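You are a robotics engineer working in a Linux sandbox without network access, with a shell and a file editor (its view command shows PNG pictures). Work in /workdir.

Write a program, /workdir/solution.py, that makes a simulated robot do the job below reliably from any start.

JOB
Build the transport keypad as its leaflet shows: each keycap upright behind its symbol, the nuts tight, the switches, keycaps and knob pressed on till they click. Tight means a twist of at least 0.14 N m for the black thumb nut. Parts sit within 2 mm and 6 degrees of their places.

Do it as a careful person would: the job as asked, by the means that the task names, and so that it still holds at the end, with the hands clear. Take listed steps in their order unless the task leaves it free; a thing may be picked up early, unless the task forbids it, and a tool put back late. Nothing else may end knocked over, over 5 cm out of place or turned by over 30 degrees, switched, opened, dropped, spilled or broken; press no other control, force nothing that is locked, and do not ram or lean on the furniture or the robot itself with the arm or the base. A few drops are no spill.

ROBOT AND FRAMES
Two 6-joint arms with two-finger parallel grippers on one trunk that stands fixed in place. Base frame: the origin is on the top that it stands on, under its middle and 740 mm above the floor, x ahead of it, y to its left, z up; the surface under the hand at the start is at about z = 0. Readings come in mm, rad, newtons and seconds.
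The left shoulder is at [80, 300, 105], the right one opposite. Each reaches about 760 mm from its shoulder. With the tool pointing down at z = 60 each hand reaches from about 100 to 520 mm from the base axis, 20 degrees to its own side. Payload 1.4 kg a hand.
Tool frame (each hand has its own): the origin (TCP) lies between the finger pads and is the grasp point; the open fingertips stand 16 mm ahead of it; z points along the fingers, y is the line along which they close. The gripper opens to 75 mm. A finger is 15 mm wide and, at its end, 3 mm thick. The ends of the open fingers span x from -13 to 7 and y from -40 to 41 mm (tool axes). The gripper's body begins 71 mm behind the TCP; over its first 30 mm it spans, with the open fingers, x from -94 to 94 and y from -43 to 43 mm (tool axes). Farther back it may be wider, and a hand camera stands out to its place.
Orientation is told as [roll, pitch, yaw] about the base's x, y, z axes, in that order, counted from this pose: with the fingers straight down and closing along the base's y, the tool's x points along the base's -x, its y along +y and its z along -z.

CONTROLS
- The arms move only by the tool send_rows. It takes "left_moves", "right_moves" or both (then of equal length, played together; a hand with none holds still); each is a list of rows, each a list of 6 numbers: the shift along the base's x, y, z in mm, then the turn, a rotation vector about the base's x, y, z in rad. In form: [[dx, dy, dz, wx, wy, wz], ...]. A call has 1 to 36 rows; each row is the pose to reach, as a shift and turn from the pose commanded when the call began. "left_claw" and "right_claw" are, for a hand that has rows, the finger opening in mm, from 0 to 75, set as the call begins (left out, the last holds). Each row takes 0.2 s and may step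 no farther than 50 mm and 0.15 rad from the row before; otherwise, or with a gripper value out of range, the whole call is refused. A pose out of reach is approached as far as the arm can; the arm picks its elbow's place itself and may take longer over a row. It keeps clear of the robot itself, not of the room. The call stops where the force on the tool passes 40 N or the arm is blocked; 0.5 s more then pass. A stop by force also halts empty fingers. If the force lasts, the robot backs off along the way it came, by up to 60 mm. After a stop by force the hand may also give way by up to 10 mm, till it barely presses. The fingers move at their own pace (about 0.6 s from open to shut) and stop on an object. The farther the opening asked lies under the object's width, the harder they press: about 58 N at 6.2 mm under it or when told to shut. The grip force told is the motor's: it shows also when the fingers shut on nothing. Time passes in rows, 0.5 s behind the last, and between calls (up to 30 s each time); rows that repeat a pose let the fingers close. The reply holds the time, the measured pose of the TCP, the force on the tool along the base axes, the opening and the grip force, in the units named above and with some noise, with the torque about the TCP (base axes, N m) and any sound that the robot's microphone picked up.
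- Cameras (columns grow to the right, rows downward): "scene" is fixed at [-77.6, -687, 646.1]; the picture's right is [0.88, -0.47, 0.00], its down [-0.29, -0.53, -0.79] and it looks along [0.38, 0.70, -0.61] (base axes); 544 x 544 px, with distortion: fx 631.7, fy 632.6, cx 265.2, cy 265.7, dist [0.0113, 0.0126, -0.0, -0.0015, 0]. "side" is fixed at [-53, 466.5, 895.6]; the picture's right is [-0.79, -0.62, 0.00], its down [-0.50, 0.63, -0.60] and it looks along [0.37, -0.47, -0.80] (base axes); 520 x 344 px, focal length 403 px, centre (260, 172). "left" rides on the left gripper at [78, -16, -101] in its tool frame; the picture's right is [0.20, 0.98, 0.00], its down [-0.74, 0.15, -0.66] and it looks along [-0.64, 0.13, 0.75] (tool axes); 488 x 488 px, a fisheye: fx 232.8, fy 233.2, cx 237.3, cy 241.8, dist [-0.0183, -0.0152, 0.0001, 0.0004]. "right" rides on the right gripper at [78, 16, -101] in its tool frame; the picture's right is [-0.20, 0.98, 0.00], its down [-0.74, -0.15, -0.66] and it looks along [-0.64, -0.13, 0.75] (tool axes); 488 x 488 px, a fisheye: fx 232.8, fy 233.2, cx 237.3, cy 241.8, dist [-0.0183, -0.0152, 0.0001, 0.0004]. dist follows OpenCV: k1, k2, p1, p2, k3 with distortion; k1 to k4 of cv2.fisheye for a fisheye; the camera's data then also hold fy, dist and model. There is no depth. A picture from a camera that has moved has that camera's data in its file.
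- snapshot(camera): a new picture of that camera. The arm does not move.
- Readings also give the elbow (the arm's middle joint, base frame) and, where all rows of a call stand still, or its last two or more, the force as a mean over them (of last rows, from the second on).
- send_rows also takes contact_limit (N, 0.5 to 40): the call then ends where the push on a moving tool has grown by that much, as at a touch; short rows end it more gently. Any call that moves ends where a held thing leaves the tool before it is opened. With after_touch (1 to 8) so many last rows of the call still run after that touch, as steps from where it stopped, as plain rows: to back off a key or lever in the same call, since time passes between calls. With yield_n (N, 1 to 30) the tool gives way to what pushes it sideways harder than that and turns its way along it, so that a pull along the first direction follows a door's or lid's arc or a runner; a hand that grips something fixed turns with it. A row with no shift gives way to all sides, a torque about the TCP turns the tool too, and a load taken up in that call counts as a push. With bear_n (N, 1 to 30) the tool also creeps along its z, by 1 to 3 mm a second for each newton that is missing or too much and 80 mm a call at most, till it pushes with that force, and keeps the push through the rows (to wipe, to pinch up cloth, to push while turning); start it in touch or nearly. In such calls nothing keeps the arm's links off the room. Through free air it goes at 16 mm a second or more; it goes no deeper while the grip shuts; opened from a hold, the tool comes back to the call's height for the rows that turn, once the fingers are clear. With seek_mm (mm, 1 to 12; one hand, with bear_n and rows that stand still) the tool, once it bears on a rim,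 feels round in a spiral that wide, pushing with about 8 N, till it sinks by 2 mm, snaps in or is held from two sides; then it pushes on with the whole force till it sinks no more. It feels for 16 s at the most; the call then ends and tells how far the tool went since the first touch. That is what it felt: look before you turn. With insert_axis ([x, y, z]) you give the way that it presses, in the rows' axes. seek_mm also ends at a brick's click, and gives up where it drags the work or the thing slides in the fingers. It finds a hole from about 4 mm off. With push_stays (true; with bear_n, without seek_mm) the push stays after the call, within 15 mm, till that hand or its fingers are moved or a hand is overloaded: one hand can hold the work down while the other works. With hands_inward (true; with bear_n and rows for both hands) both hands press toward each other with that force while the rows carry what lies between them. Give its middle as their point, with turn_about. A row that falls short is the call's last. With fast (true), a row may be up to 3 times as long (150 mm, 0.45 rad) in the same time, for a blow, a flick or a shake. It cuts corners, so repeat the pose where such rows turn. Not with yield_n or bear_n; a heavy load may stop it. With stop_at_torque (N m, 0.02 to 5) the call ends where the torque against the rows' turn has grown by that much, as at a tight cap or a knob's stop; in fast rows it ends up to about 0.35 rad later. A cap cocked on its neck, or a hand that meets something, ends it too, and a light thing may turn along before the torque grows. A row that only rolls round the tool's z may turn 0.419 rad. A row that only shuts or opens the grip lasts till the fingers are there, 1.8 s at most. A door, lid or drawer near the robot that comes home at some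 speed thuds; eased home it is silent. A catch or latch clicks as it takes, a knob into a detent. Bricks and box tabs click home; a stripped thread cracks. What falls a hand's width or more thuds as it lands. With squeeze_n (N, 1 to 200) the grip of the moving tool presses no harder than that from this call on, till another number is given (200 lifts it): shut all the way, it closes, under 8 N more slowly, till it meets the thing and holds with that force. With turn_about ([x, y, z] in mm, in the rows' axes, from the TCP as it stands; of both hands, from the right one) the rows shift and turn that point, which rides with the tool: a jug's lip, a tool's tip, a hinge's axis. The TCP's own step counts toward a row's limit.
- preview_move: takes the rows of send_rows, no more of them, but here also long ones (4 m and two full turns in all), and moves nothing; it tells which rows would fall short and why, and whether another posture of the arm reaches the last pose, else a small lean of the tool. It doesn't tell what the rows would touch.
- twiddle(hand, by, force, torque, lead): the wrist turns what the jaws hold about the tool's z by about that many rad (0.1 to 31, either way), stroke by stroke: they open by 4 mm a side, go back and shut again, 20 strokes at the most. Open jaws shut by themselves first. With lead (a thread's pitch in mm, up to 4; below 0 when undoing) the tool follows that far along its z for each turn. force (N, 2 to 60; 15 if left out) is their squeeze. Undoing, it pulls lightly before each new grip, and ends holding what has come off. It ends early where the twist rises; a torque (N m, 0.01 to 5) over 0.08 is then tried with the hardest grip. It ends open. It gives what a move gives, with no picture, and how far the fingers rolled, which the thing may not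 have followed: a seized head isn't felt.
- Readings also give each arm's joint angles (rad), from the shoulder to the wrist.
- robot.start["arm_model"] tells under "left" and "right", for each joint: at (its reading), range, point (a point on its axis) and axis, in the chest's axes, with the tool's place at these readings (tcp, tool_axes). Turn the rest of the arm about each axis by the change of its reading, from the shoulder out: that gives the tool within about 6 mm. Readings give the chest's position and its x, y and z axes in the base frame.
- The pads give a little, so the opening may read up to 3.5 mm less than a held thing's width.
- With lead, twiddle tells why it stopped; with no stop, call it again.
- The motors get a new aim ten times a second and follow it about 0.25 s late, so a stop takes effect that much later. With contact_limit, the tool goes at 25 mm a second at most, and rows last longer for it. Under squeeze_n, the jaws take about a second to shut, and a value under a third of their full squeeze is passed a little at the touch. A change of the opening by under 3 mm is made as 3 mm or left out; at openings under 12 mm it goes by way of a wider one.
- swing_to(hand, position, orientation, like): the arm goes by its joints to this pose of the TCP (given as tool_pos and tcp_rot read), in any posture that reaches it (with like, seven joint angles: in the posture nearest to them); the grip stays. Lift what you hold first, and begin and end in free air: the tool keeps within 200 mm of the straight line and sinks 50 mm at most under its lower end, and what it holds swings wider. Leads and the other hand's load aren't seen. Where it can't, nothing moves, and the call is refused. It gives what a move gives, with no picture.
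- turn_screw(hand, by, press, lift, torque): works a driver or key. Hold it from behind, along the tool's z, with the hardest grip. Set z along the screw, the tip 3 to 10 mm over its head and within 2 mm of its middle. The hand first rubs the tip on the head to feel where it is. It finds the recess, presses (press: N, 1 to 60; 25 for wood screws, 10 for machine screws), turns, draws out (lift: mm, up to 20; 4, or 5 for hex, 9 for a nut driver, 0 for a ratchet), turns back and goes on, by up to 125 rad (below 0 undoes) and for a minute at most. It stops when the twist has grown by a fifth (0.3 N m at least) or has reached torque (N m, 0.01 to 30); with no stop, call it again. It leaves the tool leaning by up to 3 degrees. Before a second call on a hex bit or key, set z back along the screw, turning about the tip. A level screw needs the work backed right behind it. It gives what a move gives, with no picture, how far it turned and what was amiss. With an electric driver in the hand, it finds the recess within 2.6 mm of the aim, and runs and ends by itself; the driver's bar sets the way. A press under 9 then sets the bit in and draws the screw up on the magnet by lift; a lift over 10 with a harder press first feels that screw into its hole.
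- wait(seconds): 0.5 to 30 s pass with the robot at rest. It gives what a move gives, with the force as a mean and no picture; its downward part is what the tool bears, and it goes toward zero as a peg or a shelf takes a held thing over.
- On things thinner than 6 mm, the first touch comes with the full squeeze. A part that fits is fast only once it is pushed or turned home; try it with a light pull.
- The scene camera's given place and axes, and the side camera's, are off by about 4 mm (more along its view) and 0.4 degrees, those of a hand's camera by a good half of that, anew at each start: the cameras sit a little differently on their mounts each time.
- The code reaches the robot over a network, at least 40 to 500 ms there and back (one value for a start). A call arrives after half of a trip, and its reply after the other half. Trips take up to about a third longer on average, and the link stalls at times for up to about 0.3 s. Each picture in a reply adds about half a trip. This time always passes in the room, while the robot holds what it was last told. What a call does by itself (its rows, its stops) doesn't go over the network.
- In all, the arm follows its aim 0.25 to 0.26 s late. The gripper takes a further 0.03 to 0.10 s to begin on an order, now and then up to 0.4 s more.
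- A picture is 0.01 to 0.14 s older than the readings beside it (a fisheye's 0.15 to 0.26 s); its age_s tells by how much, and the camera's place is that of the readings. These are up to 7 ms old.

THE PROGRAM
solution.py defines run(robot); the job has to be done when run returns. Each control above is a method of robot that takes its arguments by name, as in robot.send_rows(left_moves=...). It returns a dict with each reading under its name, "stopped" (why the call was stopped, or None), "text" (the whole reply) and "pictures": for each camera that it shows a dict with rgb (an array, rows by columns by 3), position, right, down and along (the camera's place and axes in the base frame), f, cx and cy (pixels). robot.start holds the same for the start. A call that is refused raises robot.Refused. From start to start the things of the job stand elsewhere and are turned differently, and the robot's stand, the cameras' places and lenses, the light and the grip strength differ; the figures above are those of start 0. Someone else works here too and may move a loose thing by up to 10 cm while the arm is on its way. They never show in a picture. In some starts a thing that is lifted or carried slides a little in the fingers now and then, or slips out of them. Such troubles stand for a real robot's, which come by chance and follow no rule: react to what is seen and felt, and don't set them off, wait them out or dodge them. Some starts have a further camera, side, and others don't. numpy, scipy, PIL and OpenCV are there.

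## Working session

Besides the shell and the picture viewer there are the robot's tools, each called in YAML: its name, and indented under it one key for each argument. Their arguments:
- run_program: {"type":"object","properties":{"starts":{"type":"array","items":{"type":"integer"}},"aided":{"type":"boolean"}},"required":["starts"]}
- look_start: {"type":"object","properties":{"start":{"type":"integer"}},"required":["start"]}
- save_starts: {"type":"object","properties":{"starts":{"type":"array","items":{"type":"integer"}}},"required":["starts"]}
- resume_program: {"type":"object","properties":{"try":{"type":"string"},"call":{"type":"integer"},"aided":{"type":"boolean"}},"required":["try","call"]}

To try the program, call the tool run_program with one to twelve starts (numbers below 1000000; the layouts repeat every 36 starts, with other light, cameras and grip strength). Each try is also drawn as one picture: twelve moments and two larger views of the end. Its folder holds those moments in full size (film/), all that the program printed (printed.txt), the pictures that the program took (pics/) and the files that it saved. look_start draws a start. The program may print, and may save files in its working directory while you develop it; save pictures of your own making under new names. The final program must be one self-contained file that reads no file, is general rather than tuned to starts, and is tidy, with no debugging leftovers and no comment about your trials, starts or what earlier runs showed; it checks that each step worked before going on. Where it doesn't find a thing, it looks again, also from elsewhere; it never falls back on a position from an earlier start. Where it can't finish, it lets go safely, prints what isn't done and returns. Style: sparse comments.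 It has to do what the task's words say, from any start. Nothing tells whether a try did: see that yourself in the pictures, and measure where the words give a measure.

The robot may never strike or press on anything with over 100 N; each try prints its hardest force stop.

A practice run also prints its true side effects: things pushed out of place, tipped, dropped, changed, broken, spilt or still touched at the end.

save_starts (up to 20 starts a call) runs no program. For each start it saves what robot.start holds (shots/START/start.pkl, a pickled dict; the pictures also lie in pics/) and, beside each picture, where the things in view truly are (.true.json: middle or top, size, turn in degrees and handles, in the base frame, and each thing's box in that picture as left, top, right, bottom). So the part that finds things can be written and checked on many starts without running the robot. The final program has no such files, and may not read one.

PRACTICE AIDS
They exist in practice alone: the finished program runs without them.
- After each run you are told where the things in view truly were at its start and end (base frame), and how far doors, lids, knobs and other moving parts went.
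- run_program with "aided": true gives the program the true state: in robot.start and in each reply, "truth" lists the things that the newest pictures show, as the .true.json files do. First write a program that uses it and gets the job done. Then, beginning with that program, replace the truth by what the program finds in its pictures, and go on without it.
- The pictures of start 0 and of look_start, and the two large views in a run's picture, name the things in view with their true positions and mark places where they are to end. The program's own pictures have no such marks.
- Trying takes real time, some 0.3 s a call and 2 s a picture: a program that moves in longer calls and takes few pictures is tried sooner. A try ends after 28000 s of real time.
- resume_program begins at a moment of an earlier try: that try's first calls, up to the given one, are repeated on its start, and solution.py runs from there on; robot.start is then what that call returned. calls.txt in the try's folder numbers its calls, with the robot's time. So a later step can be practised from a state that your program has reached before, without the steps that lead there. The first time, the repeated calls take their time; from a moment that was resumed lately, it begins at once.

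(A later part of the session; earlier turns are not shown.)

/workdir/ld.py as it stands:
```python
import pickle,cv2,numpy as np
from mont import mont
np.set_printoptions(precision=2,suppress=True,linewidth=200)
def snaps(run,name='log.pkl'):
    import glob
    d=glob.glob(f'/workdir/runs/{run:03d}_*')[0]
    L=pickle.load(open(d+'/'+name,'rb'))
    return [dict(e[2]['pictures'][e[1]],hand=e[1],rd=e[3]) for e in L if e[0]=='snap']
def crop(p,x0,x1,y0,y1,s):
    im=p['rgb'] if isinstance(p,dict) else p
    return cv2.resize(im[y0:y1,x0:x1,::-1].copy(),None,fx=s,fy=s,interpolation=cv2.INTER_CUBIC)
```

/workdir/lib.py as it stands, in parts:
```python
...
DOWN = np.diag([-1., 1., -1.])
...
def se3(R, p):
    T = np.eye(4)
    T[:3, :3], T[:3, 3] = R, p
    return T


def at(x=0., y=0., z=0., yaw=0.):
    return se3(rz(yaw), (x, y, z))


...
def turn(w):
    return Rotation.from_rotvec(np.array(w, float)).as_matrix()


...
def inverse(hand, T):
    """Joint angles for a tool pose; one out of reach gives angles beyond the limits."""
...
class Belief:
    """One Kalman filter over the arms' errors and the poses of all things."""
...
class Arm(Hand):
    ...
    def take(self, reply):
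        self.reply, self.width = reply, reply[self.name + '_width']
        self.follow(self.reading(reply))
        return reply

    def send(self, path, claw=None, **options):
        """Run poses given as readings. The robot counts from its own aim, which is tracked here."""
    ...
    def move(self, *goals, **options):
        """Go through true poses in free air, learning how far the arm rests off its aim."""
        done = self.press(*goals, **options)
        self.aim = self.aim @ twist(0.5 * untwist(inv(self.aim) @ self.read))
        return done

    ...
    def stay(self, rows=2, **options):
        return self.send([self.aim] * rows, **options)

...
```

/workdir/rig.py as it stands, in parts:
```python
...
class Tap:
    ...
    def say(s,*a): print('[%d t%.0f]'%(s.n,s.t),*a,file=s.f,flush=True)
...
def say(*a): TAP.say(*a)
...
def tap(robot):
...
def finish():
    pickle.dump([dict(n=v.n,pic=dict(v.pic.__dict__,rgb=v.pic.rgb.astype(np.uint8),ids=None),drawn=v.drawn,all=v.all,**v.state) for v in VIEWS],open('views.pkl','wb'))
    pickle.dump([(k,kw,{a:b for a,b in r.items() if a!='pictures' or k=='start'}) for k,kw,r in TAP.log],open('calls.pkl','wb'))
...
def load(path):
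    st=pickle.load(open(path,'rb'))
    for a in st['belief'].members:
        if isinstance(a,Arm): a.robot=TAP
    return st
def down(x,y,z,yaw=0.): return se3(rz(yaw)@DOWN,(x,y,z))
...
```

```bash
cd /workdir && cat runs/009_start0/out.txt | cut -c1-260 | tail -n 120; ls runs/009_start0; cat t12.py viz.py mont.py
```

```text
[22 t40]   fit base 0.87 567 [-1.    2.42 -4.42  0.24 -0.32 -0.29] sd [2.37 1.44 1.29] 0.07s
[23 t41] r send 3 {'right_claw': 55.0} [318.05  -3.26  51.99] yaw-26.4 tilt0.3 F [2.47 1.88 0.51] w 54.9 0.0
[24 t41]   fit base 0.92 530 [ 0.53 -0.26 -0.08 -0.22 -0.11  0.08] sd [0.53 0.35 0.32] 0.06s
[25 t43] r send 5  [315.05  -1.37  32.56] yaw-26.4 tilt0.4 F [ 0.1 -0.1  0. ] w 54.9 0.0
[26 t44] r send 1  [313.87  -1.05  31.11] yaw-26.1 tilt0.5 F [0.6 1.1 0.6] w 54.9 0.0
[27 t45] r send 1  [313.08  -1.1   29.81] yaw-26.1 tilt0.2 F [-0.2 -0.8  0.6] w 54.9 0.0
[28 t46] r send 1  [313.56  -0.88  29.67] yaw-26.0 tilt0.2 F [ 0.3 -0.4 -0.4] w 54.9 0.0
[29 t47] r send 5 {'right_claw': 0.0} [313.52  -2.04  29.49] yaw-26.0 tilt0.6 F [-1.47 -1.74  0.21] w 35.7 58.0
[30 t50] r send 11  [246.22 -13.75  38.46] yaw-0.3 tilt3.0 F [ 0.22  0.28 -6.69] w 35.7 58.0
[31 t50]   fit base 0.95 492 [-0.68  1.24 -0.31  0.14  0.19  0.02] sd [1.02 1.01 1.02] 0.07s
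[32 t52] r send 7  [245.15 -10.37  29.69] yaw0.3 tilt0.8 F [2.57 0.69 0.07] w 35.7 57.9
[33 t54] r send 4 {'right_claw': 55.0} [245.03  -9.26  31.14] yaw0.3 tilt0.3 F [1.73 1.29 0.09] w 54.6 0.1
[34 t56] r send 5  [244.45  -9.87  83.7 ] yaw0.6 tilt0.4 F [-0.86 -0.66 -1.45] w 54.6 0.2
[35 t56]   fit base 0.94 533 [ 0.24  1.15 -0.46  0.16 -0.1   0.02] sd [3.27 3.29 1.03] 0.06s
[35 t56] base [ 246.33  -11.33   -0.     -0.     -0.01 -179.8 ]
[36 t59] r send 13  [ 301.58 -300.14  123.34] yaw0.1 tilt0.2 F [ 1.  -0.2  0. ] w 54.6 0.0
[37 t62] l send 13 {'left_claw': 68.0} [457.28 275.    56.73] yaw-17.8 tilt5.3 F [-4.69  0.82 -1.09] w 67.9 0.1
[38 t62]   fit board 0.82 394 [ 1.19  0.15  0.14 -0.09 -0.32 -0.04] sd [0.6  0.77 0.7 ] 0.06s
[39 t64] l send 6  [475.64 272.75  27.9 ] yaw-18.3 tilt6.0 F [-2.  -0.3  0.2] w 67.9 0.1
[40 t65] l send 1  [479.84 272.6   25.24] yaw-18.4 tilt5.6 F [-8.3  0.1 -1.3] w 67.9 0.1
[41 t66] l send 1  [480.68 270.93  26.17] yaw-18.4 tilt5.2 F [ 8.5 -1.6  3.6] w 67.9 0.6
[42 t67] l send 1  [479.23 270.42  25.85] yaw-18.7 tilt5.0 F [-6.5  0.7  0.6] w 67.9 0.0
[43 t68] l send 1  [479.81 269.48  25.41] yaw-18.5 tilt5.6 F [-1.9  0.9  1.5] w 67.9 0.0
[44 t70] l send 6 {'squeeze_n': 30, 'left_claw': 0.0} [480.05 270.08  25.22] yaw-18.4 tilt5.5 F [-0.49 -0.04  1.88] w 49.3 27.1
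[45 t75] l send 20  [235.93  23.25  64.19] yaw0.3 tilt1.1 F [-0.03 -0.03 -0.23] w 49.3 27.5
[46 t75]   fit board 0.85 439 [-0.11  0.49  0.4  -0.04 -0.29 -0.07] sd [1.01 2.   1.02] 0.08s
[46 t75]   fit base 0.93 197 [-0.97 -1.36 -0.04 -0.05 -0.06  0.1 ] sd [0.87 1.03 0.62] 0.05s
[47 t77] l send 5  [239.24 -13.76  55.59] yaw0.3 tilt0.7 F [-1.18  2.93 -1.21] w 49.3 27.5
[48 t77]   fit board 0.75 387 [-0.01 -0.05  0.04 -0.01  0.02  0.05] sd [0.13 0.12 0.14] 0.06s
[48 t77]   fit base 0.96 154 [-0.23  0.81 -0.51  0.12 -0.11 -0.06] sd [0.57 0.59 0.48] 0.05s
[49 t78] l send 1  [238.73 -11.93  55.89] yaw0.2 tilt0.6 F [ 0.4 -0.7 -0.9] w 49.3 27.4
[50 t79] l send 1  [237.3   -9.43  55.56] yaw0.2 tilt0.5 F [-2.7  3.9 -2. ] w 49.3 27.2
[51 t80] l send 1  [237.7  -10.46  56.02] yaw0.4 tilt0.2 F [ 2.6 -1.9 -0.6] w 49.3 27.6
[52 t80] l send 1  [238.48 -10.99  56.37] yaw0.5 tilt0.3 F [-0.7  0.6 -1.5] w 49.3 27.7
[53 t82] l send 4  [239.44 -12.45  52.71] yaw0.4 tilt0.7 F [ 0.5 -1.7  0.4] w 49.3 27.6
[53 t82] on base [-0.88  1.63 19.48  0.27  0.31  0.16]
[54 t83] l send 4  [239.32 -12.66  52.33] yaw0.5 tilt0.7 F [ 2.1 -2.2  4.9] w 49.3 27.5
[54 t83] on base [-0.75  1.86 19.1   0.39  0.3   0.21]
[55 t85] l send 4  [239.24 -12.53  52.19] yaw0.5 tilt1.1 F [ 0.9 -1.7  8.5] w 49.3 27.3
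[55 t85] on base [-0.71  1.78 18.99  0.69  0.52  0.2 ]
[56 t86] l send 4  [239.03 -12.46  51.85] yaw0.5 tilt1.7 F [ 1.4 -1.3 10.8] w 49.3 27.9
[56 t86] on base [-0.56  1.85 18.68  1.34  0.78  0.19]
[57 t88] l send 4 {'left_claw': 64.0} [237.02  -9.14  33.38] yaw0.4 tilt0.2 F [ 0.26 -0.32  1.61] w 64.0 0.0
[58 t89] l send 5  [238.02 -11.29  71.55] yaw0.4 tilt0.3 F [-0.88  0.83 -1.19] w 64.0 0.1
[59 t89]   fit base 0.83 259 [ 0.04 -0.14  0.05 -0.03 -0.08  0.03] sd [0.55 0.49 0.61] 0.05s
[59 t89]   fit board 0.22 104 [ 0.11  0.34  0.23  0.06  0.12 -0.03] sd [0.53 0.52 0.53] 0.05s
[59 t89] on base [ 0.  0. 22.  0.  0.  0.]
[60 t96] l send 30 {'left_claw': 68.0} [379.04 264.62  64.92] yaw89.4 tilt0.4 F [ 0.03 -0.27 -0.15] w 68.2 0.1
[61 t96]   fit plate 0.87 437 [ 0.4   0.08 -0.13 -0.29 -0.11 -0.01] sd [0.56 0.64 0.56] 0.06s
[62 t98] l send 6  [380.4  266.2   35.32] yaw89.6 tilt0.5 F [ 0.  -0.1  0.8] w 68.2 0.1
[63 t99] l send 1  [378.03 266.    30.59] yaw89.9 tilt0.2 F [-0.1 -0.9  0.7] w 68.2 0.0
[64 t100] l send 1  [378.49 266.78  30.04] yaw89.8 tilt0.2 F [-0.5 -0.8 -0.8] w 68.2 0.0
[65 t100] l send 1  [378.69 266.61  30.55] yaw89.9 tilt0.1 F [-1.2  0.9 -0.2] w 68.2 0.1
[66 t101] l send 1  [380.29 266.5   32.1 ] yaw89.8 tilt0.2 F [3.1 0.1 0.2] w 68.2 0.3
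[67 t104] l send 6 {'squeeze_n': 30, 'left_claw': 0.0} [380.1  265.83  32.03] yaw89.9 tilt0.0 F [0.63 0.29 0.21] w 49.3 27.8
[68 t110] l send 27  [248.82  22.89  73.09] yaw0.2 tilt0.1 F [-1.23  1.74 -1.25] w 49.3 28.0
[69 t110]   fit plate 0.67 324 [ 0.76  1.14  0.09 -0.1   0.05 -0.12] sd [1.01 2.01 1.02] 0.07s
[69 t110]   fit base 0.13 11 [-0.04 -0.76 -0.46 -0.2   0.07 -0.18] sd [0.57 0.55 0.55] 0.05s
[70 t112] l send 5  [250.58 -10.47  64.65] yaw0.4 tilt0.3 F [-1.67  2.34 -1.66] w 49.3 28.3
[71 t112]   fit plate 0.72 351 [-0.04  0.05 -0.09 -0.18 -0.03 -0.02] sd [0.13 0.13 0.16] 0.06s
[71 t112]   fit base 0.12 8 [ 0.   -0.09 -0.03 -0.02  0.   -0.01] sd [0.55 0.54 0.52] 0.06s
[72 t113] l send 1  [247.15 -10.05  60.22] yaw0.7 tilt0.6 F [ 0.2  0.1 -1. ] w 49.3 28.1
[73 t114] l send 1  [246.41 -10.45  62.73] yaw0.5 tilt0.2 F [-1.   0.8 -1.4] w 49.3 27.7
[74 t115] l send 1  [246.93 -10.15  62.64] yaw0.6 tilt0.2 F [-0.1  1.2 -0.7] w 49.3 27.8
[75 t116] l send 1  [247.21 -10.97  63.33] yaw0.5 tilt0.4 F [-0.4  0.4 -0.9] w 49.3 27.3
[76 t117] l send 4  [248.54 -12.33  59.77] yaw0.5 tilt0.8 F [ 0.8  0.3 -0.1] w 49.3 28.4
[76 t117] on base [-0.51  1.88 20.24  0.56  0.33 -0.02]
[77 t118] l send 4  [248.7  -12.32  54.59] yaw0.4 tilt1.0 F [-0.3 -1.3  1.7] w 49.3 27.7
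[77 t118] on base [-0.69  1.89 15.05  0.67  0.44 -0.07]
[78 t120] l send 4  [248.71 -12.46  54.1 ] yaw0.4 tilt1.1 F [ 1.9 -2.1  9.1] w 49.3 28.0
[78 t120] on base [-0.7   2.07 14.57  0.79  0.44 -0.09]
[79 t121] l send 4  [248.49 -12.34  54.13] yaw0.4 tilt1.5 F [ 2.  -1.7  7. ] w 49.3 27.9
[79 t121] on base [-0.53  2.02 14.59  1.14  0.66 -0.1 ]
[80 t123] l send 4 {'left_claw': 64.0} [249.33 -13.26  48.44] yaw0.4 tilt1.5 F [ 0.58 -0.56  2.28] w 64.4 0.0
[81 t124] l send 5  [250.36 -15.83  87.8 ] yaw0.3 tilt2.2 F [-0.54 -0.13 -1.11] w 64.4 0.1
[82 t124]   fit base 0.53 160 [ 0.2   0.48 -0.21  0.1   0.03 -0.08] sd [0.64 0.63 0.55] 0.06s
[82 t124]   fit plate 0.18 84 [-1.47  0.67  0.75  0.07 -0.2   0.12] sd [0.53 0.52 0.56] 0.05s
[82 t124] on base [ 0.  0. 27.  0.  0.  0.]
[83 t128] l send 14  [301.66 299.34 103.24] yaw-0.2 tilt0.6 F [-1.1 -0.1 -0.8] w 64.4 0.1
[83 t128] CHECKPOINT c1
[84 t130] r send 9 {'right_claw': 40.0} [ 437.79 -205.29   57.14] yaw0.4 tilt0.9 F [-3.03 -0.72 -0.76] w 39.5 0.2
[85 t130]   fit nut 0.72 31 [-1.04  1.68 -1.04 -0.01  0.18 -0.07] sd [3.22 3.22 1.11] 0.03s
[85 t130]   fit nut 0.00 0 [-0.01 -0.01 -0.   -0.    0.   -0.  ] sd [1.06 1.18 0.9 ] 0.03s
[85 t130]   fit knob 0.67 28 [ 1.64  5.25 -1.06  0.22  0.09  0.06] sd [3.26 3.19 1.03] 0.03s
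[86 t132] r send 5  [ 435.29 -204.11   31.42] yaw-0.2 tilt0.4 F [ 0.1 -1.4  0.3] w 39.5 0.0
[87 t133] r send 1  [ 436.74 -203.69   27.54] yaw-0.2 tilt0.1 F [0.3 0.6 0. ] w 39.5 0.0
[88 t133]   fit nut 0.63 34 [-0.69 -1.01 -0.65 -0.11  0.08 -0.11] sd [0.78 0.67 0.78] 0.03s
[89 t136] r send 6 {'squeeze_n': 25, 'right_claw': 0.0} [ 436.61 -203.59   26.78] yaw0.0 tilt0.0 F [-0.08 -0.24  0.64] w 20.6 21.9
[90 t136]   fit nut 0.61 19 [-0.23  0.06 -0.33 -0.02  0.18 -0.01] sd [0.72 0.25 0.54] 0.03s
[91 t141] r send 20  [131.72 -11.47  64.84] yaw68.8 tilt0.6 F [0.9  2.42 0.12] w 20.6 22.0
[92 t141]   fit nut 0.66 21 [ 0.21 -0.01 -0.14  0.08  0.14  0.  ] sd [0.4  0.19 0.46] 0.03s
[92 t141]   fit base 0.29 59 [-1.38 -0.14  1.64 -0.03  0.52  0.  ] sd [0.7  1.11 0.99] 0.05s
[92 t141]   fit plate 0.71 238 [ 0.31  3.64  5.67 -0.67  2.75 -0.18] sd [0.82 1.17 1.11] 0.05s
[93 t142] r send 2  [131.61 -11.12  61.57] yaw69.2 tilt0.3 F [0.2 0.7 0.1] w 20.6 21.9
[94 t143] r send 1  [131.9  -11.09  61.87] yaw69.4 tilt0.2 F [0.4 2.2 0.4] w 20.6 21.9
[95 t144] r send 1  [133.04 -11.43  61.95] yaw69.5 tilt0.4 F [-1.   0.6  0.1] w 20.6 21.8
[96 t144]   fit nut 0.61 19 [ 0.   -0.01 -0.15  0.04  0.13  0.  ] sd [0.37 0.17 0.44] 0.03s
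[96 t144]   fit base 0.32 62 [-0.76  0.39  0.29  0.12  0.39  0.16] sd [0.66 0.55 0.57] 0.05s
[96 t144]   fit plate 0.79 258 [-0.73 -0.12  0.43 -0.3   1.86 -0.43] sd [0.5  0.33 0.41] 0.05s
[96 t144] CHECKPOINT c2
[97 t146] r send 4  [133.57 -11.57  59.02] yaw69.4 tilt0.6 F [-0.5  0.5  0.4] w 20.6 22.5
[97 t146] nut [-0.63 -0.13 -0.16]
[98 t147] r send 4  [133.42 -11.94  56.74] yaw69.4 tilt0.7 F [1.5 0.  0.5] w 20.6 22.0
[98 t147] nut [-0.49  0.23 -2.44]
[99 t149] r send 4  [133.2  -12.11  54.06] yaw69.4 tilt0.7 F [ 0.4  0.2 -0.4] w 20.6 22.2
[99 t149] nut [-0.28  0.38 -5.12]
[100 t150] r send 4  [133.21 -12.03  52.55] yaw69.4 tilt0.9 F [0.7 0.6 0.8] w 20.6 22.4
[100 t150] nut [-0.31  0.27 -6.63]
[101 t151] r send 2  [133.4  -11.86  50.26] yaw69.4 tilt0.8 F [ 1.3 -1.1  1.1] w 20.6 22.1
[101 t151] nut [-0.5   0.12 -8.92]
[102 t151]   fit nut 0.63 20 [ 0.06  0.   -0.09  0.04  0.12  0.  ] sd [0.36 0.16 0.43] 0.04s
[102 t151]   fit base 0.34 55 [-0.25 -0.17 -0.21  0.11  0.16  0.3 ] sd [0.48 0.58 0.68] 0.06s
[102 t151]   fit plate 0.78 253 [-0.17 -0.29  0.09 -0.27  0.69 -0.3 ] sd [0.27 0.36 0.52] 0.05s
[102 t151] CHECKPOINT c3
[103 t216] r twid 0 {'hand': 'right', 'by': 12, 'lead': 0.8, 'torque': 0.2} [129.81  -9.49  39.83] yaw-42.7 tilt1.8 F [0.51 0.75 0.35] w 74.5 0.0 fingers rolled: 3.683 strokes: 4
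[103 t216] nut [  2.71  -2.71 -19.39]
[104 t216]   fit base 0.71 158 [ 2.01 -0.58 -3.4   0.53 -0.65  0.25] sd [0.61 0.83 0.85] 0.05s
[105 t264] r twid 0 {'hand': 'right', 'by': 12, 'lead': 0.8, 'torque': 0.2} [124.33 -19.42  34.96] yaw29.1 tilt2.1 F [-2.72 -1.78 -0.55] w 31.1 10.6 fingers rolled: 0.0 strokes: 0 stopped: the grip shut on nothing
[105 t264] nut [  8.83   8.48 -24.24]
[106 t264]   fit base 0.57 66 [-1.07 -0.65  0.26 -0.1  -0.26 -0.02] sd [0.56 0.9  0.76] 0.05s
c1.pkl
c2.pkl
c3.pkl
calls.pkl
calls.txt
film
film.png
out.txt
ov
pics
printed.txt
solution.py
views.pkl
import json,glob,numpy as np,cv2,pickle
from mont import mont
def truth(i):
    seen={}
    for f in sorted(glob.glob(f'shots/{i}/pics/*.true.json')):
        for t in json.load(open(f))['things']: seen[(t['name'],tuple(t['centre']))]=t
    return list(seen.values())
if __name__=='__main__':
  ims=[]
  for i in range(36):
    T=truth(i);g=lambda n:[t for t in T if n in t['name']]
    f=lambda t:'%4d %4d %4d y%4d t%2d z%d-%d'%(*t['centre'],t['yaw'],t['tilt'],*t['foot_top_z'])
    print(i,'base',f(g('base')[0])[:21],'| board',f(g('board')[0]) if g('board') else None,'| plate',f(g('plate')[0]) if g('plate') else None,len(T),[(t['name'],t['tilt'],t['foot_top_z']) for t in T if t['size'][0]<40 and (t['tilt'] or t['foot_top_z'][0]!=8)],set(t['name'] for t in T if not any(k in t['name'] for k in('base','board','plate','switch','nut','grey','blue','green','white'))) or '')
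    im=np.full((260,440,3),255,np.uint8);P=lambda x,y:(int(220-y/3),int(230-x/3))
    for y in(300,-300): cv2.circle(im,P(60,y),10,(0,0,0),1);cv2.circle(im,P(60,y),int(455/3),(200,200,200),1)
    cv2.circle(im,P(0,0),17,(0,0,0),1)
    for t in T:
        a=np.radians(t['yaw']);R=np.array([[np.cos(a),-np.sin(a)],[np.sin(a),np.cos(a)]]);s=np.array(t['size'][:2])/2
        pts=[P(*(R@(s*k)+t['centre'][:2])) for k in((1,1),(-1,1),(-1,-1),(1,-1))]
        c=(200,0,0) if 'base' in t['name'] else (0,150,0) if 'board' in t['name'] else (0,0,200) if 'switch'==t['name'][-6:] else (0,0,0) if 'nut' in t['name'] else (120,120,120)
        cv2.polylines(im,[np.array(pts)],True,c,1)
        if s[0]>50: cv2.circle(im,P(*(R@(83,0)+t['centre'][:2])),3,c,-1)
    cv2.putText(im,str(i),(3,250),0,0.6,(0,0,0),1);cv2.rectangle(im,(0,0),(439,259),(0,0,0),1);ims.append(im)
  mont(ims,'v/a.png',5,0.9)
from ld import *
import lib
from lib import *
def draw(pic,items,s=3,box=None,others=()):
    im=cv2.resize(np.clip(pic.rgb[...,::-1],0,255).astype(np.uint8),None,fx=s,fy=s,interpolation=cv2.INTER_CUBIC)
    U=[]
    for n,(shape,T) in enumerate(items):
        try: P=contour(pic,shape,T,list(others)+[x for m,x in enumerate(items) if m!=n],step=1.5)[0]
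        except Exception as e: continue
        uv=(pic.pixel(apply(T,P))+0.5)*s-0.5;U.append(uv)
        for u in uv: cv2.circle(im,(int(u[0]*8),int(u[1]*8)),5,[(0,255,255),(255,0,255),(255,255,0),(0,0,255)][n%4],-1,cv2.LINE_AA,3)
    if box is None and U and len(np.vstack(U)):
        U=np.vstack(U);a=np.maximum(U.min(0)-8*s,0).astype(int);b=(U.max(0)+8*s).astype(int)
        return im[a[1]:b[1],a[0]:b[0]]
    if box is None: return im
    return im[int(box[2]*s):int(box[3]*s),int(box[0]*s):int(box[1]*s)]
D6=np.array([1,1,1,1/DEG,1/DEG,1/DEG])
import cv2,numpy as np,sys,os
def mont(files,out,cols,scale=1,labels=None):
    ims=[]
    for i,f in enumerate(files):
        im=cv2.imread(f) if isinstance(f,str) else f
        if im is None: continue
        if scale!=1: im=cv2.resize(im,None,fx=scale,fy=scale,interpolation=cv2.INTER_CUBIC if scale>1 else cv2.INTER_AREA)
        im=im.copy()
        cv2.putText(im,str(labels[i]) if labels else (f[-28:] if isinstance(f,str) else str(i)),(3,14),0,0.45,(0,255,255),1)
        ims.append(im)
    H=max(i.shape[0] for i in ims);W=max(i.shape[1] for i in ims)
    rows=(len(ims)+cols-1)//cols
    M=np.zeros((rows*H,cols*W,3),np.uint8)
    for k,im in enumerate(ims):
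        M[k//cols*H:k//cols*H+im.shape[0],k%cols*W:k%cols*W+im.shape[1]]=im
    cv2.imwrite(out,M)
if __name__=='__main__':
    mont(sys.argv[4:],sys.argv[1],int(sys.argv[2]),float(sys.argv[3]))
```

View /workdir/start0/pics/000_scene.png

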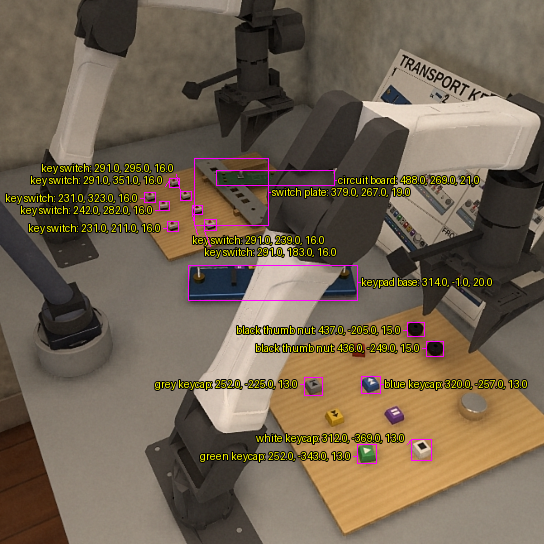

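```bash
cd /workdir && cat > t14.py <<'E'
import pickle,sys,glob
from lib import *
np.set_printoptions(precision=2,suppress=True,linewidth=220)
def rd(r,h): return se3(Rotation.from_euler('xyz',r[h+'_tcp_rot']).as_matrix()@DOWN,r[h+'_tool_pos'])
def series(run,h):
    C=pickle.load(open(glob.glob(f'runs/{run:03d}_*')[0]+'/calls.pkl','rb'))
    s=C[0][2];aim=se3(DOWN,(400,300 if h=='left' else -300,120));out=[]
    for n,(k,kw,r) in enumerate(C):
        if k=='send_rows' and h+'_moves' in kw:
            path=[se3(turn(m[3:])@aim[:3,:3],aim[:3,3]+m[:3]) for m in kw[h+'_moves']]
            out.append((n,[inverse(h,T) for T in [aim]+path],inverse(h,rd(r,h)),r,kw));aim=path[-1]
    return inverse(h,rd(s,h)),out
if __name__=='__main__':
  for h in ('left','right'):
    q0,S=series(9,h);print(h,(q0-S[0][1][0])*1000);last=q0
    for n,Q,q,r,kw in S:
        print('%3d %2d'%(n,len(Q)-1),'daim',np.round((Q[-1]-Q[0])*1000).astype(int),'dq',np.round((q-last)*1000).astype(int),'off',np.round((q-Q[-1])*1000,1),r[h+'_width']);last=q
E
python t14.py; python - <<'E'
import pickle
C=pickle.load(open('/workdir/runs/009_start0/calls.pkl','rb'))
print(C[53][2]['text']);print(C[53][2].keys())
E
```

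```text
left [ -6.59   7.47  22.84 -11.36  -7.13   6.59]
  1  3 daim [-19 -11  62 -70   7  19] dq [-15  -4  57 -66   0  13] off [ -2.4  14.2  17.7  -8.1 -14.5   0.5] 74.9
  3  5 daim [ -41  221 -222    4   38    6] dq [ -41  213 -224    2   35    8] off [ -2.4   5.8  15.4 -10.  -16.8   2.7] 74.9
  5 14 daim [  53 -334  496 -132    8 1346] dq [  55 -338  521 -157    4 1339] off [ -0.4   1.4  39.6 -34.3 -20.4  -4.2] 74.9
  7 19 daim [ -232  -148   107    22   -22 -1762] dq [ -245  -128    79    42    -4 -1740] off [-13.3  20.8  11.8 -14.4  -1.9  18.4] 74.9
 10 10 daim [-482  361 -479  129   11  469] dq [-469  363 -496  136   -5  453] off [ -0.4  22.4  -5.7  -7.7 -17.3   2.3] 74.9
 12 14 daim [ -302    -4    62   -74   -31 -1096] dq [ -315    -4    64   -68     1 -1078] off [-13.4  22.9  -3.3  -0.9  14.5  20.1] 74.9
 14 18 daim [1010 -470  424   57   32  985] dq [1016 -477  447   35    9  970] off [ -7.3  16.5  19.9 -23.2  -8.8   4.9] 74.9
 37 13 daim [ -77  766 -822  148  -22 -232] dq [ -76  755 -825  162  -11 -222] off [-6.1  5.9 17.  -9.   1.8 14.3] 67.9
 39  6 daim [  -4  126 -110  -11   -2   -4] dq [   0  125 -110   -1   -5   -9] off [-2.9  5.1 17.1  0.2 -0.9  8.8] 67.9
 40  1 daim [ -2  11 -10  -8  -1   1] dq [  0  17 -22  -2   1  -2] off [-0.7 11.2  4.7  6.8  1.8  5.7] 67.9
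 41  1 daim [-2 -6 12 -7 -3  3] dq [-3 -5  4 -8 -1  3] off [-1.5 12.6 -2.9  6.1  3.1  5.2] 67.9
 42  1 daim [ 1  0  7  0 -1  1] dq [ -3 -13  25 -14   4  -1] off [-5.3  0.4 14.5 -8.1  8.2  3.7] 67.9
 43  1 daim [  4  13 -18  14  -5   2] dq [  1  17 -30  23  -5   4] off [-8.6  5.2  1.8  0.4  8.1  5.8] 67.9
 44  6 daim [0 0 0 0 0 0] dq [ 3 -1  2 -3  0  0] off [-6.   4.6  3.6 -2.9  8.5  6.2] 49.3
 45 20 daim [-801 -624  813 -294   15 1125] dq [-794 -619  830 -311  -16 1117] off [  0.9   9.6  20.7 -20.1 -22.2  -1.9] 49.3
 47  5 daim [ -58  107 -123   12   14   60] dq [ -59  113 -132    8   11   59] off [  0.5  15.3  12.1 -24.2 -25.2  -2.6] 49.3
 49  1 daim [-1 -2  2  7 10  1] dq [-4 -2  3  2 12  2] off [ -1.9  15.5  12.7 -28.9 -23.1  -1.4] 49.3
 50  1 daim [ 2  0 -1  5 -2 -1] dq [ 3  3 -1 13 -1 -1] off [ -1.5  18.6  11.9 -20.6 -22.5  -0.9] 49.3
 51  1 daim [ 1 -3  1 -8 -1  0] dq [ 0 -2  1 -5 -1  3] off [ -2.2  19.6  12.3 -17.6 -23.2   2.3] 49.3
 52  1 daim [ 1 -1  0 -4  1 -3] dq [ 0  2 -4  2  2  2] off [ -2.6  22.2   8.1 -12.5 -22.5   7.2] 49.3
 53  4 daim [  0   4  19 -22   0   0] dq [ -2   0  14 -24   1  -1] off [ -4.1  18.2   3.6 -14.6 -21.6   6.4] 49.3
 54  4 daim [ -1   5  21 -26   0   0] dq [ 0 -1  3 -4 -1  1] off [ -3.   12.4 -14.6   7.9 -22.8   6.9] 49.3
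 55  4 daim [  0   6  20 -26   0   0] dq [  0  -6  10 -10   0   0] off [ -2.9   0.2 -25.2  24.1 -22.7   6.7] 49.3
 56  4 daim [  0   5  17 -22   0   0] dq [  2 -11  17 -18  -3  -1] off [ -0.8 -16.5 -24.4  28.1 -25.4   5.5] 49.3
 57  4 daim [0 0 0 0 0 0] dq [ -1  30  33 -33   1  -1] off [ -1.5  13.8   8.8  -4.6 -24.7   4.6] 64.0
 58  5 daim [   2  -33 -125  162   -1    1] dq [   1  -24 -119  139   -1   -1] off [ -2.6  23.   14.2 -27.2 -24.    2.6] 64.0
 60 30 daim [ 965 -193  315  -95   17  595] dq [ 963 -227  343 -107   21  591] off [ -4.6 -10.5  42.1 -38.6 -20.   -1.5] 68.2
 62  6 daim [   4   34   84 -114   -5   -1] dq [   4   39   74 -111   -1   -1] off [ -4.   -5.6  31.8 -35.4 -16.1  -2.2] 68.2
 63  1 daim [  3   2  15 -13  -7   0] dq [  2  -1  22 -19  -4   3] off [ -5.   -8.3  38.9 -40.9 -13.4   1. ] 68.2
 64  1 daim [ 1  3 -7  5 -2 -3] dq [ 4  7 -6  4 -4 -5] off [ -1.5  -4.5  40.2 -42.  -14.9  -1.3] 68.2
 65  1 daim [-3 -4 -2  2  2  2] dq [-1 -2  0  0  0  1] off [  1.   -2.5  41.8 -43.9 -16.7  -2.6] 68.2
 66  1 daim [-3 -2 -2  2  2  1] dq [-5  1 -8  5  4  1] off [ -1.3   0.3  34.9 -41.2 -14.7  -2.7] 68.2
 67  6 daim [0 0 0 0 0 0] dq [ 0  1 -1  2 -3  2] off [ -1.6   1.5  34.3 -39.6 -17.6  -0.4] 49.3
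 68 27 daim [-892   95 -307  195  -16 -672] dq [-890  106 -321  203  -15 -675] off [ -0.1  12.6  21.1 -31.2 -16.7  -3.1] 49.3
 70  5 daim [ -55  106 -118   11   -2   58] dq [ -51  115 -133   23   -2   53] off [  3.7  20.9   6.3 -19.8 -16.4  -7.8] 49.3
 72  1 daim [ -4 -11  24 -19  -2   7] dq [ -5  -2  22 -14  -2  10] off [  3.   30.    4.  -14.7 -17.1  -4.3] 49.3
 73  1 daim [ 1 -9  2 -6  1 -4] dq [ -3 -12   6  -5   1   0] off [ -0.4  26.9   7.9 -13.9 -17.   -1.2] 49.3
 74  1 daim [ 3  3 -3 -1  0 -3] dq [3 0 0 0 0 0] off [ -0.5  24.1  11.6 -13.1 -16.9   1.7] 49.3
 75  1 daim [ 2  3 -4 -1  0 -3] dq [-1 -1 -2 -2 -1 -1] off [ -3.   20.4  13.7 -14.  -17.6   3.4] 49.3
 76  4 daim [ -1   3  20 -23   0   0] dq [  1   1  12 -21   0   0] off [ -1.1  18.7   5.6 -12.9 -18.1   2.8] 49.3
 77  4 daim [  0   4  22 -26   0   0] dq [  0   1  19 -23   0  -1] off [ -1.6  15.9   2.1  -9.5 -17.8   1.6] 49.3
 78  4 daim [  0   5  21 -26   0   0] dq [ 1 -1  3 -4 -1 -1] off [ -0.7  10.5 -16.2  12.6 -19.    0.8] 49.3
 79  4 daim [  0   5  17 -22   0   0] dq [  0  -8  11 -10  -1   0] off [ -0.7  -1.7 -23.   24.4 -19.6   0.5] 49.3
 80  4 daim [0 0 0 0 0 0] dq [  0   9  10 -19   0   0] off [ -0.6   7.4 -13.5   5.8 -19.6   0.4] 64.4
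 81  5 daim [   2  -33 -160  171   -3   -3] dq [   1  -22 -127  136   -2   -1] off [ -1.1  19.2  19.9 -28.7 -18.9   2.1] 64.4
 83 14 daim [ 924 -380  443  -27    1 -931] dq [ 917 -384  440  -14   14 -927] off [ -7.8  15.9  16.9 -15.7  -5.2   6.2] 64.4
right [  5.52  22.91 -23.92  31.98   4.23  -7.52]
 15  5 daim [  54 -223  289  -97   -6  -52] dq [  54 -211  281  -91   -6  -52] off [  5.2  34.9 -32.3  38.2   4.3  -7.4] 74.9
 17 11 daim [ 616  263 -341   78    4 -361] dq [ 613  250 -341   73   14 -358] off [  1.9  21.7 -33.   32.6  14.6  -4.7] 74.9
 19 13 daim [ 332  218 -164  -46   43  867] dq [ 341  238 -201  -21   13  853] off [ 10.8  41.6 -70.5  57.4 -15.5 -18.3] 74.9
 21 18 daim [ -268  -116   224   -89   -45 -1676] dq [ -280  -140   286  -139     0 -1652] off [-1.3 16.9 -8.6  7.3 29.4  5.5] 74.9
 23  3 daim [ 16 -55 102 -54   2 -31] dq [  8 -48  92 -49   2 -29] off [ -9.2  24.4 -18.8  12.4  29.3   7.5] 54.9
 25  5 daim [  8  10  74 -88   1  -2] dq [ 10  -1  80 -92   0  -9] off [ -7.3  13.  -12.8   8.6  28.6   1. ] 54.9
 26  1 daim [ 1  7  0 -1  1  4] dq [ 3 -1  8 -7 -1  4] off [-5.1  4.3 -4.7  1.8 27.4  0.6] 54.9
 27  1 daim [-2  9 -8  7  2  1] dq [-2  6 -3  3  3  1] off [-4.4  1.9  0.5 -2.5 28.8 -0.1] 54.9
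 28  1 daim [-2  3 -5  3 -2  1] dq [-2  3 -3  1  0  2] off [-4.6  1.7  2.5 -4.3 31.   1. ] 54.9
 29  5 daim [0 0 0 0 0 0] dq [ 2  6 -9 12 -3 -1] off [-2.4  7.7 -6.5  7.3 28.1  0.1] 35.7
 30 11 daim [ 144 -164  141   21    2  314] dq [ 145 -118  140   12  -18  304] off [-1.3 54.  -7.6 -1.4  7.3 -9.6] 35.7
 32  7 daim [  2   7  70 -95  16   2] dq [ -4 -12  51 -69  15  11] off [ -7.   35.  -25.9  24.4   6.3  -0.1] 35.7
 33  4 daim [0 0 0 0 0 0] dq [ 2 -6  2 -5  4  0] off [ -5.   28.8 -23.4  19.7  10.   -0.3] 54.6
 34  5 daim [  -4  -39 -166  203   -7    6] dq [  -2  -41 -155  194   -1    6] off [ -3.1  26.9 -11.8  10.1  16.2  -0.2] 54.6
 36 13 daim [-911 -337  251   78    0  902] dq [-902 -334  248   83  -18  891] off [  6.   29.3 -15.2  14.9  -1.  -11.6] 54.6
 84  9 daim [ 222  593 -501  -91    1 -224] dq [ 218  591 -528  -66   11 -210] off [  2.   27.5 -42.3  40.5   9.1   2.2] 39.5
 86  5 daim [  7  20  81 -92  -6 -10] dq [  5  12  88 -94  -2 -15] off [  0.5  18.7 -35.4  38.4  13.3  -3.7] 39.5
 87  1 daim [ 2 12 -2 -7 -7  1] dq [ 2 11 -2 -7 -3 -1] off [  0.9  17.5 -35.   39.3  17.2  -5.7] 39.5
 89  6 daim [0 0 0 0 0 0] dq [ 1  3  1 -1 -3  0] off [  2.2  20.8 -34.4  38.5  13.8  -6. ] 20.6
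 91 20 daim [1082 -399  397   -9   33  123] dq [1084 -383  395  -15   26  119] off [  3.8  37.8 -36.5  32.6   6.8  -9.8] 20.6
 93  2 daim [  8 -25  35 -30 -20  -8] dq [  8 -19  27 -24 -16  -6] off [  4.2  43.6 -44.   39.1  11.7  -8.1] 20.6
 94  1 daim [ -3 -10   9  -9  -3   4] dq [-4 -8  8 -9  1  2] off [  3.   45.2 -44.8  39.1  15.   -9.4] 20.6
 95  1 daim [-2 -1  1  0 -3  1] dq [ 1  0  0  0 -7  1] off [  6.   46.6 -45.7  39.4  11.1  -9. ] 20.6
 97  4 daim [  6  -1  15 -19 -13  -7] dq [  2  -5  19 -24  -7  -1] off [  2.4  42.6 -41.7  34.7  17.1  -3.4] 20.6
 98  4 daim [  1   3   9 -11   1   1] dq [ 1  0  9 -9  0 -1] off [  1.6  40.1 -41.5  36.6  16.1  -4.9] 20.6
 99  4 daim [  0   3   9 -11   0   0] dq [  1   1  10 -12   0   0] off [  2.4  37.9 -40.3  36.4  15.6  -5.4] 20.6
100  4 daim [  0   3   9 -11   0   0] dq [ 0  0  6 -8  0  0] off [  2.2  34.7 -42.9  39.9  14.8  -5.8] 20.6
101  2 daim [  0   3   9 -11   0   0] dq [-2  5  4 -7  0  0] off [  0.4  36.5 -47.1  44.2  14.8  -6.2] 20.6
time: 81.8
left_tool_pos: [241.7, -11.5, 54.8]
left_tcp_rot: [0.014, -0.019, -0.03]
left_force: [0.5, -1.7, 0.4]
left_ft_torque: [0.02, 0.06, 0.01]
left_width: 49.3
left_grip_force: 27.6
left_joint angles: [0.956, 0.461, 0.0, 1.531, 1.148, 1.593, 0.927]
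left_elbow: [139.1, 187.9, 341.1]
right_tool_pos: [301.9, -298.7, 129.0]
right_tcp_rot: [0.009, 0.0, -0.044]
right_force: [1.6, -0.1, -0.1]
right_ft_torque: [-0.01, -0.04, -0.03]
right_width: 54.6
right_grip_force: 0.0
right_joint angles: [-0.009, 0.051, 0.0, 1.759, 1.332, 1.562, 0.037]
right_elbow: [93.0, -299.9, 369.1]
left joints allow a turn about the tool's z of: [3.142, -1.047]
chest position: [0.0, -0.1, 104.9]
chest axes: [[1.0, 0.0, 0.0], [0.0, 1.0, 0.0], [0.0, 0.0, 1.0]]
dict_keys(['stopped', 'text', 'time', 'left_tool_pos', 'left_tcp_rot', 'left_force', 'left_ft_torque', 'left_width', 'left_grip_force', 'left_joint angles', 'left_elbow', 'right_tool_pos', 'right_tcp_rot', 'right_force', 'right_ft_torque', 'right_width', 'right_grip_force', 'right_joint angles', 'right_elbow', "left joints allow a turn about the tool's z of", 'chest position', 'chest axes'])
```

```bash
cd /workdir && rm -f t9.pkl && cp solution.py test_a.py && cat > solution.py <<'E'
import sys; sys.path.insert(0,'/workdir')
from rig import *
def run(robot):
  robot=tap(robot)
  try:
    b=Belief();L,R=Arm(robot,b,'left'),Arm(robot,b,'right')
    rng=np.random.default_rng(1)
    L.move(down(250,30,110),hold=2)
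    for i in range(4): L.take(robot.wait(seconds=0.5))
    for i in range(3): L.stay(1)
    for rows,hold in ((1,0),(3,0),(3,3)):
        say('MODE',rows,hold)
        for i in range(14):
            d=np.r_[rng.normal(0,1,2),-1.5 if i>6 else 0]
            L.send([at(*(d*(k+1)/rows))@L.aim for k in range(rows)]+[at(*d)@L.aim]*hold)
        L.send([at(0,0,10)@L.aim]*2)
    for i in range(3):
        L.send([at(0,0,15)@L.aim]*2);L.send([at(0,0,-3*k)@L.aim for k in range(1,6)])
  finally: finish()
E
```

```text
(no output)
```

run_program:
  starts: [0,14]

```text
start 0: the program ran to its end; ended at 75 s after 59 calls; force stops 0; side effects: none; picture: runs/010_start0/film.png
truly, at the start (base frame, mm): keypad base middle [314.0, -1.0, 20.0], turned 154.0 degrees; circuit board middle [488.0, 269.0, 21.0], turned 162.0 degrees; switch plate middle [379.0, 267.0, 19.0], turned -90.0 degrees; black thumb nut middle [437.0, -205.0, 15.0], turned 101.0 degrees; black thumb nut middle [436.0, -249.0, 15.0], turned 99.0 degrees; key switch middle [291.0, 351.0, 16.0], turned -90.0 degrees; key switch middle [291.0, 295.0, 16.0], turned -90.0 degrees; key switch middle [291.0, 239.0, 16.0], turned -90.0 degrees; key switch middle [291.0, 183.0, 16.0], turned -90.0 degrees; key switch middle [231.0, 323.0, 16.0], turned -90.0 degrees; key switch middle [242.0, 282.0, 16.0], turned 165.0 degrees; key switch middle [231.0, 211.0, 16.0], turned -90.0 degrees; grey keycap middle [252.0, -225.0, 13.0], turned -94.0 degrees; blue keycap middle [320.0, -257.0, 13.0], turned -94.0 degrees; green keycap middle [252.0, -343.0, 13.0], turned -21.0 degrees; white keycap middle [312.0, -369.0, 13.0], turned -94.0 degrees
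truly, at the end (base frame, mm): keypad base middle [314.0, -1.0, 20.0], turned 154.0 degrees; circuit board middle [488.0, 269.0, 21.0], turned 162.0 degrees; switch plate middle [379.0, 267.0, 19.0], turned -90.0 degrees; black thumb nut middle [437.0, -205.0, 15.0], turned 101.0 degrees; black thumb nut middle [436.0, -249.0, 15.0], turned 99.0 degrees; key switch middle [291.0, 351.0, 16.0], turned -90.0 degrees; key switch middle [291.0, 295.0, 16.0], turned -90.0 degrees; key switch middle [291.0, 239.0, 16.0], turned -90.0 degrees; key switch middle [291.0, 183.0, 16.0], turned -90.0 degrees; key switch middle [231.0, 323.0, 16.0], turned -90.0 degrees; key switch middle [242.0, 282.0, 16.0], turned 165.0 degrees; key switch middle [231.0, 211.0, 16.0], turned -90.0 degrees; grey keycap middle [252.0, -225.0, 13.0], turned -94.0 degrees; blue keycap middle [320.0, -257.0, 13.0], turned -94.0 degrees; green keycap middle [252.0, -343.0, 13.0], turned -21.0 degrees; white keycap middle [312.0, -369.0, 13.0], turned -94.0 degrees

start 14: the program ran to its end; ended at 76 s after 59 calls; force stops 0; side effects: none; picture: runs/010_start14/film.png
truly, at the start (base frame, mm): keypad base middle [346.0, 51.0, 20.0], turned -35.0 degrees; circuit board middle [413.0, 473.0, 29.0], turned -54.0 degrees; switch plate middle [374.0, 368.0, 19.0], turned -89.0 degrees; black thumb nut middle [421.0, -133.0, 15.0], turned -180.0 degrees; black thumb nut middle [421.0, -193.0, 15.0], turned -180.0 degrees; key switch middle [285.0, 450.0, 16.0], turned -89.0 degrees; key switch middle [286.0, 394.0, 16.0], turned -89.0 degrees; key switch middle [286.0, 338.0, 16.0], turned -89.0 degrees; key switch middle [287.0, 282.0, 16.0], turned -89.0 degrees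; key switch middle [210.0, 433.0, 16.0], turned 157.0 degrees; key switch middle [222.0, 379.0, 16.0], turned 18.0 degrees; key switch middle [227.0, 309.0, 16.0], turned -89.0 degrees; grey keycap middle [256.0, -167.0, 13.0], turned -90.0 degrees; blue keycap middle [325.0, -177.0, 13.0], turned 101.0 degrees; green keycap middle [270.0, -280.0, 13.0], turned 51.0 degrees; white keycap middle [326.0, -307.0, 13.0], turned -90.0 degrees
truly, at the end (base frame, mm): keypad base middle [346.0, 51.0, 20.0], turned -35.0 degrees; circuit board middle [413.0, 473.0, 29.0], turned -54.0 degrees; switch plate middle [374.0, 368.0, 19.0], turned -89.0 degrees; black thumb nut middle [421.0, -133.0, 15.0], turned -180.0 degrees; black thumb nut middle [421.0, -193.0, 15.0], turned -180.0 degrees; key switch middle [285.0, 450.0, 16.0], turned -89.0 degrees; key switch middle [286.0, 394.0, 16.0], turned -89.0 degrees; key switch middle [286.0, 338.0, 16.0], turned -89.0 degrees; key switch middle [287.0, 282.0, 16.0], turned -89.0 degrees; key switch middle [210.0, 433.0, 16.0], turned 157.0 degrees; key switch middle [222.0, 379.0, 16.0], turned 18.0 degrees; key switch middle [227.0, 309.0, 16.0], turned -89.0 degrees; grey keycap middle [256.0, -167.0, 13.0], turned -90.0 degrees; blue keycap middle [325.0, -177.0, 13.0], turned 101.0 degrees; green keycap middle [270.0, -280.0, 13.0], turned 51.0 degrees; white keycap middle [326.0, -307.0, 13.0], turned -90.0 degrees
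```

```bash
cd /workdir; ls runs
```

```text
002_start1
004_start0
005_start0
006_start14
007_start0
008_start0
009_start0
010_start0
010_start14
```

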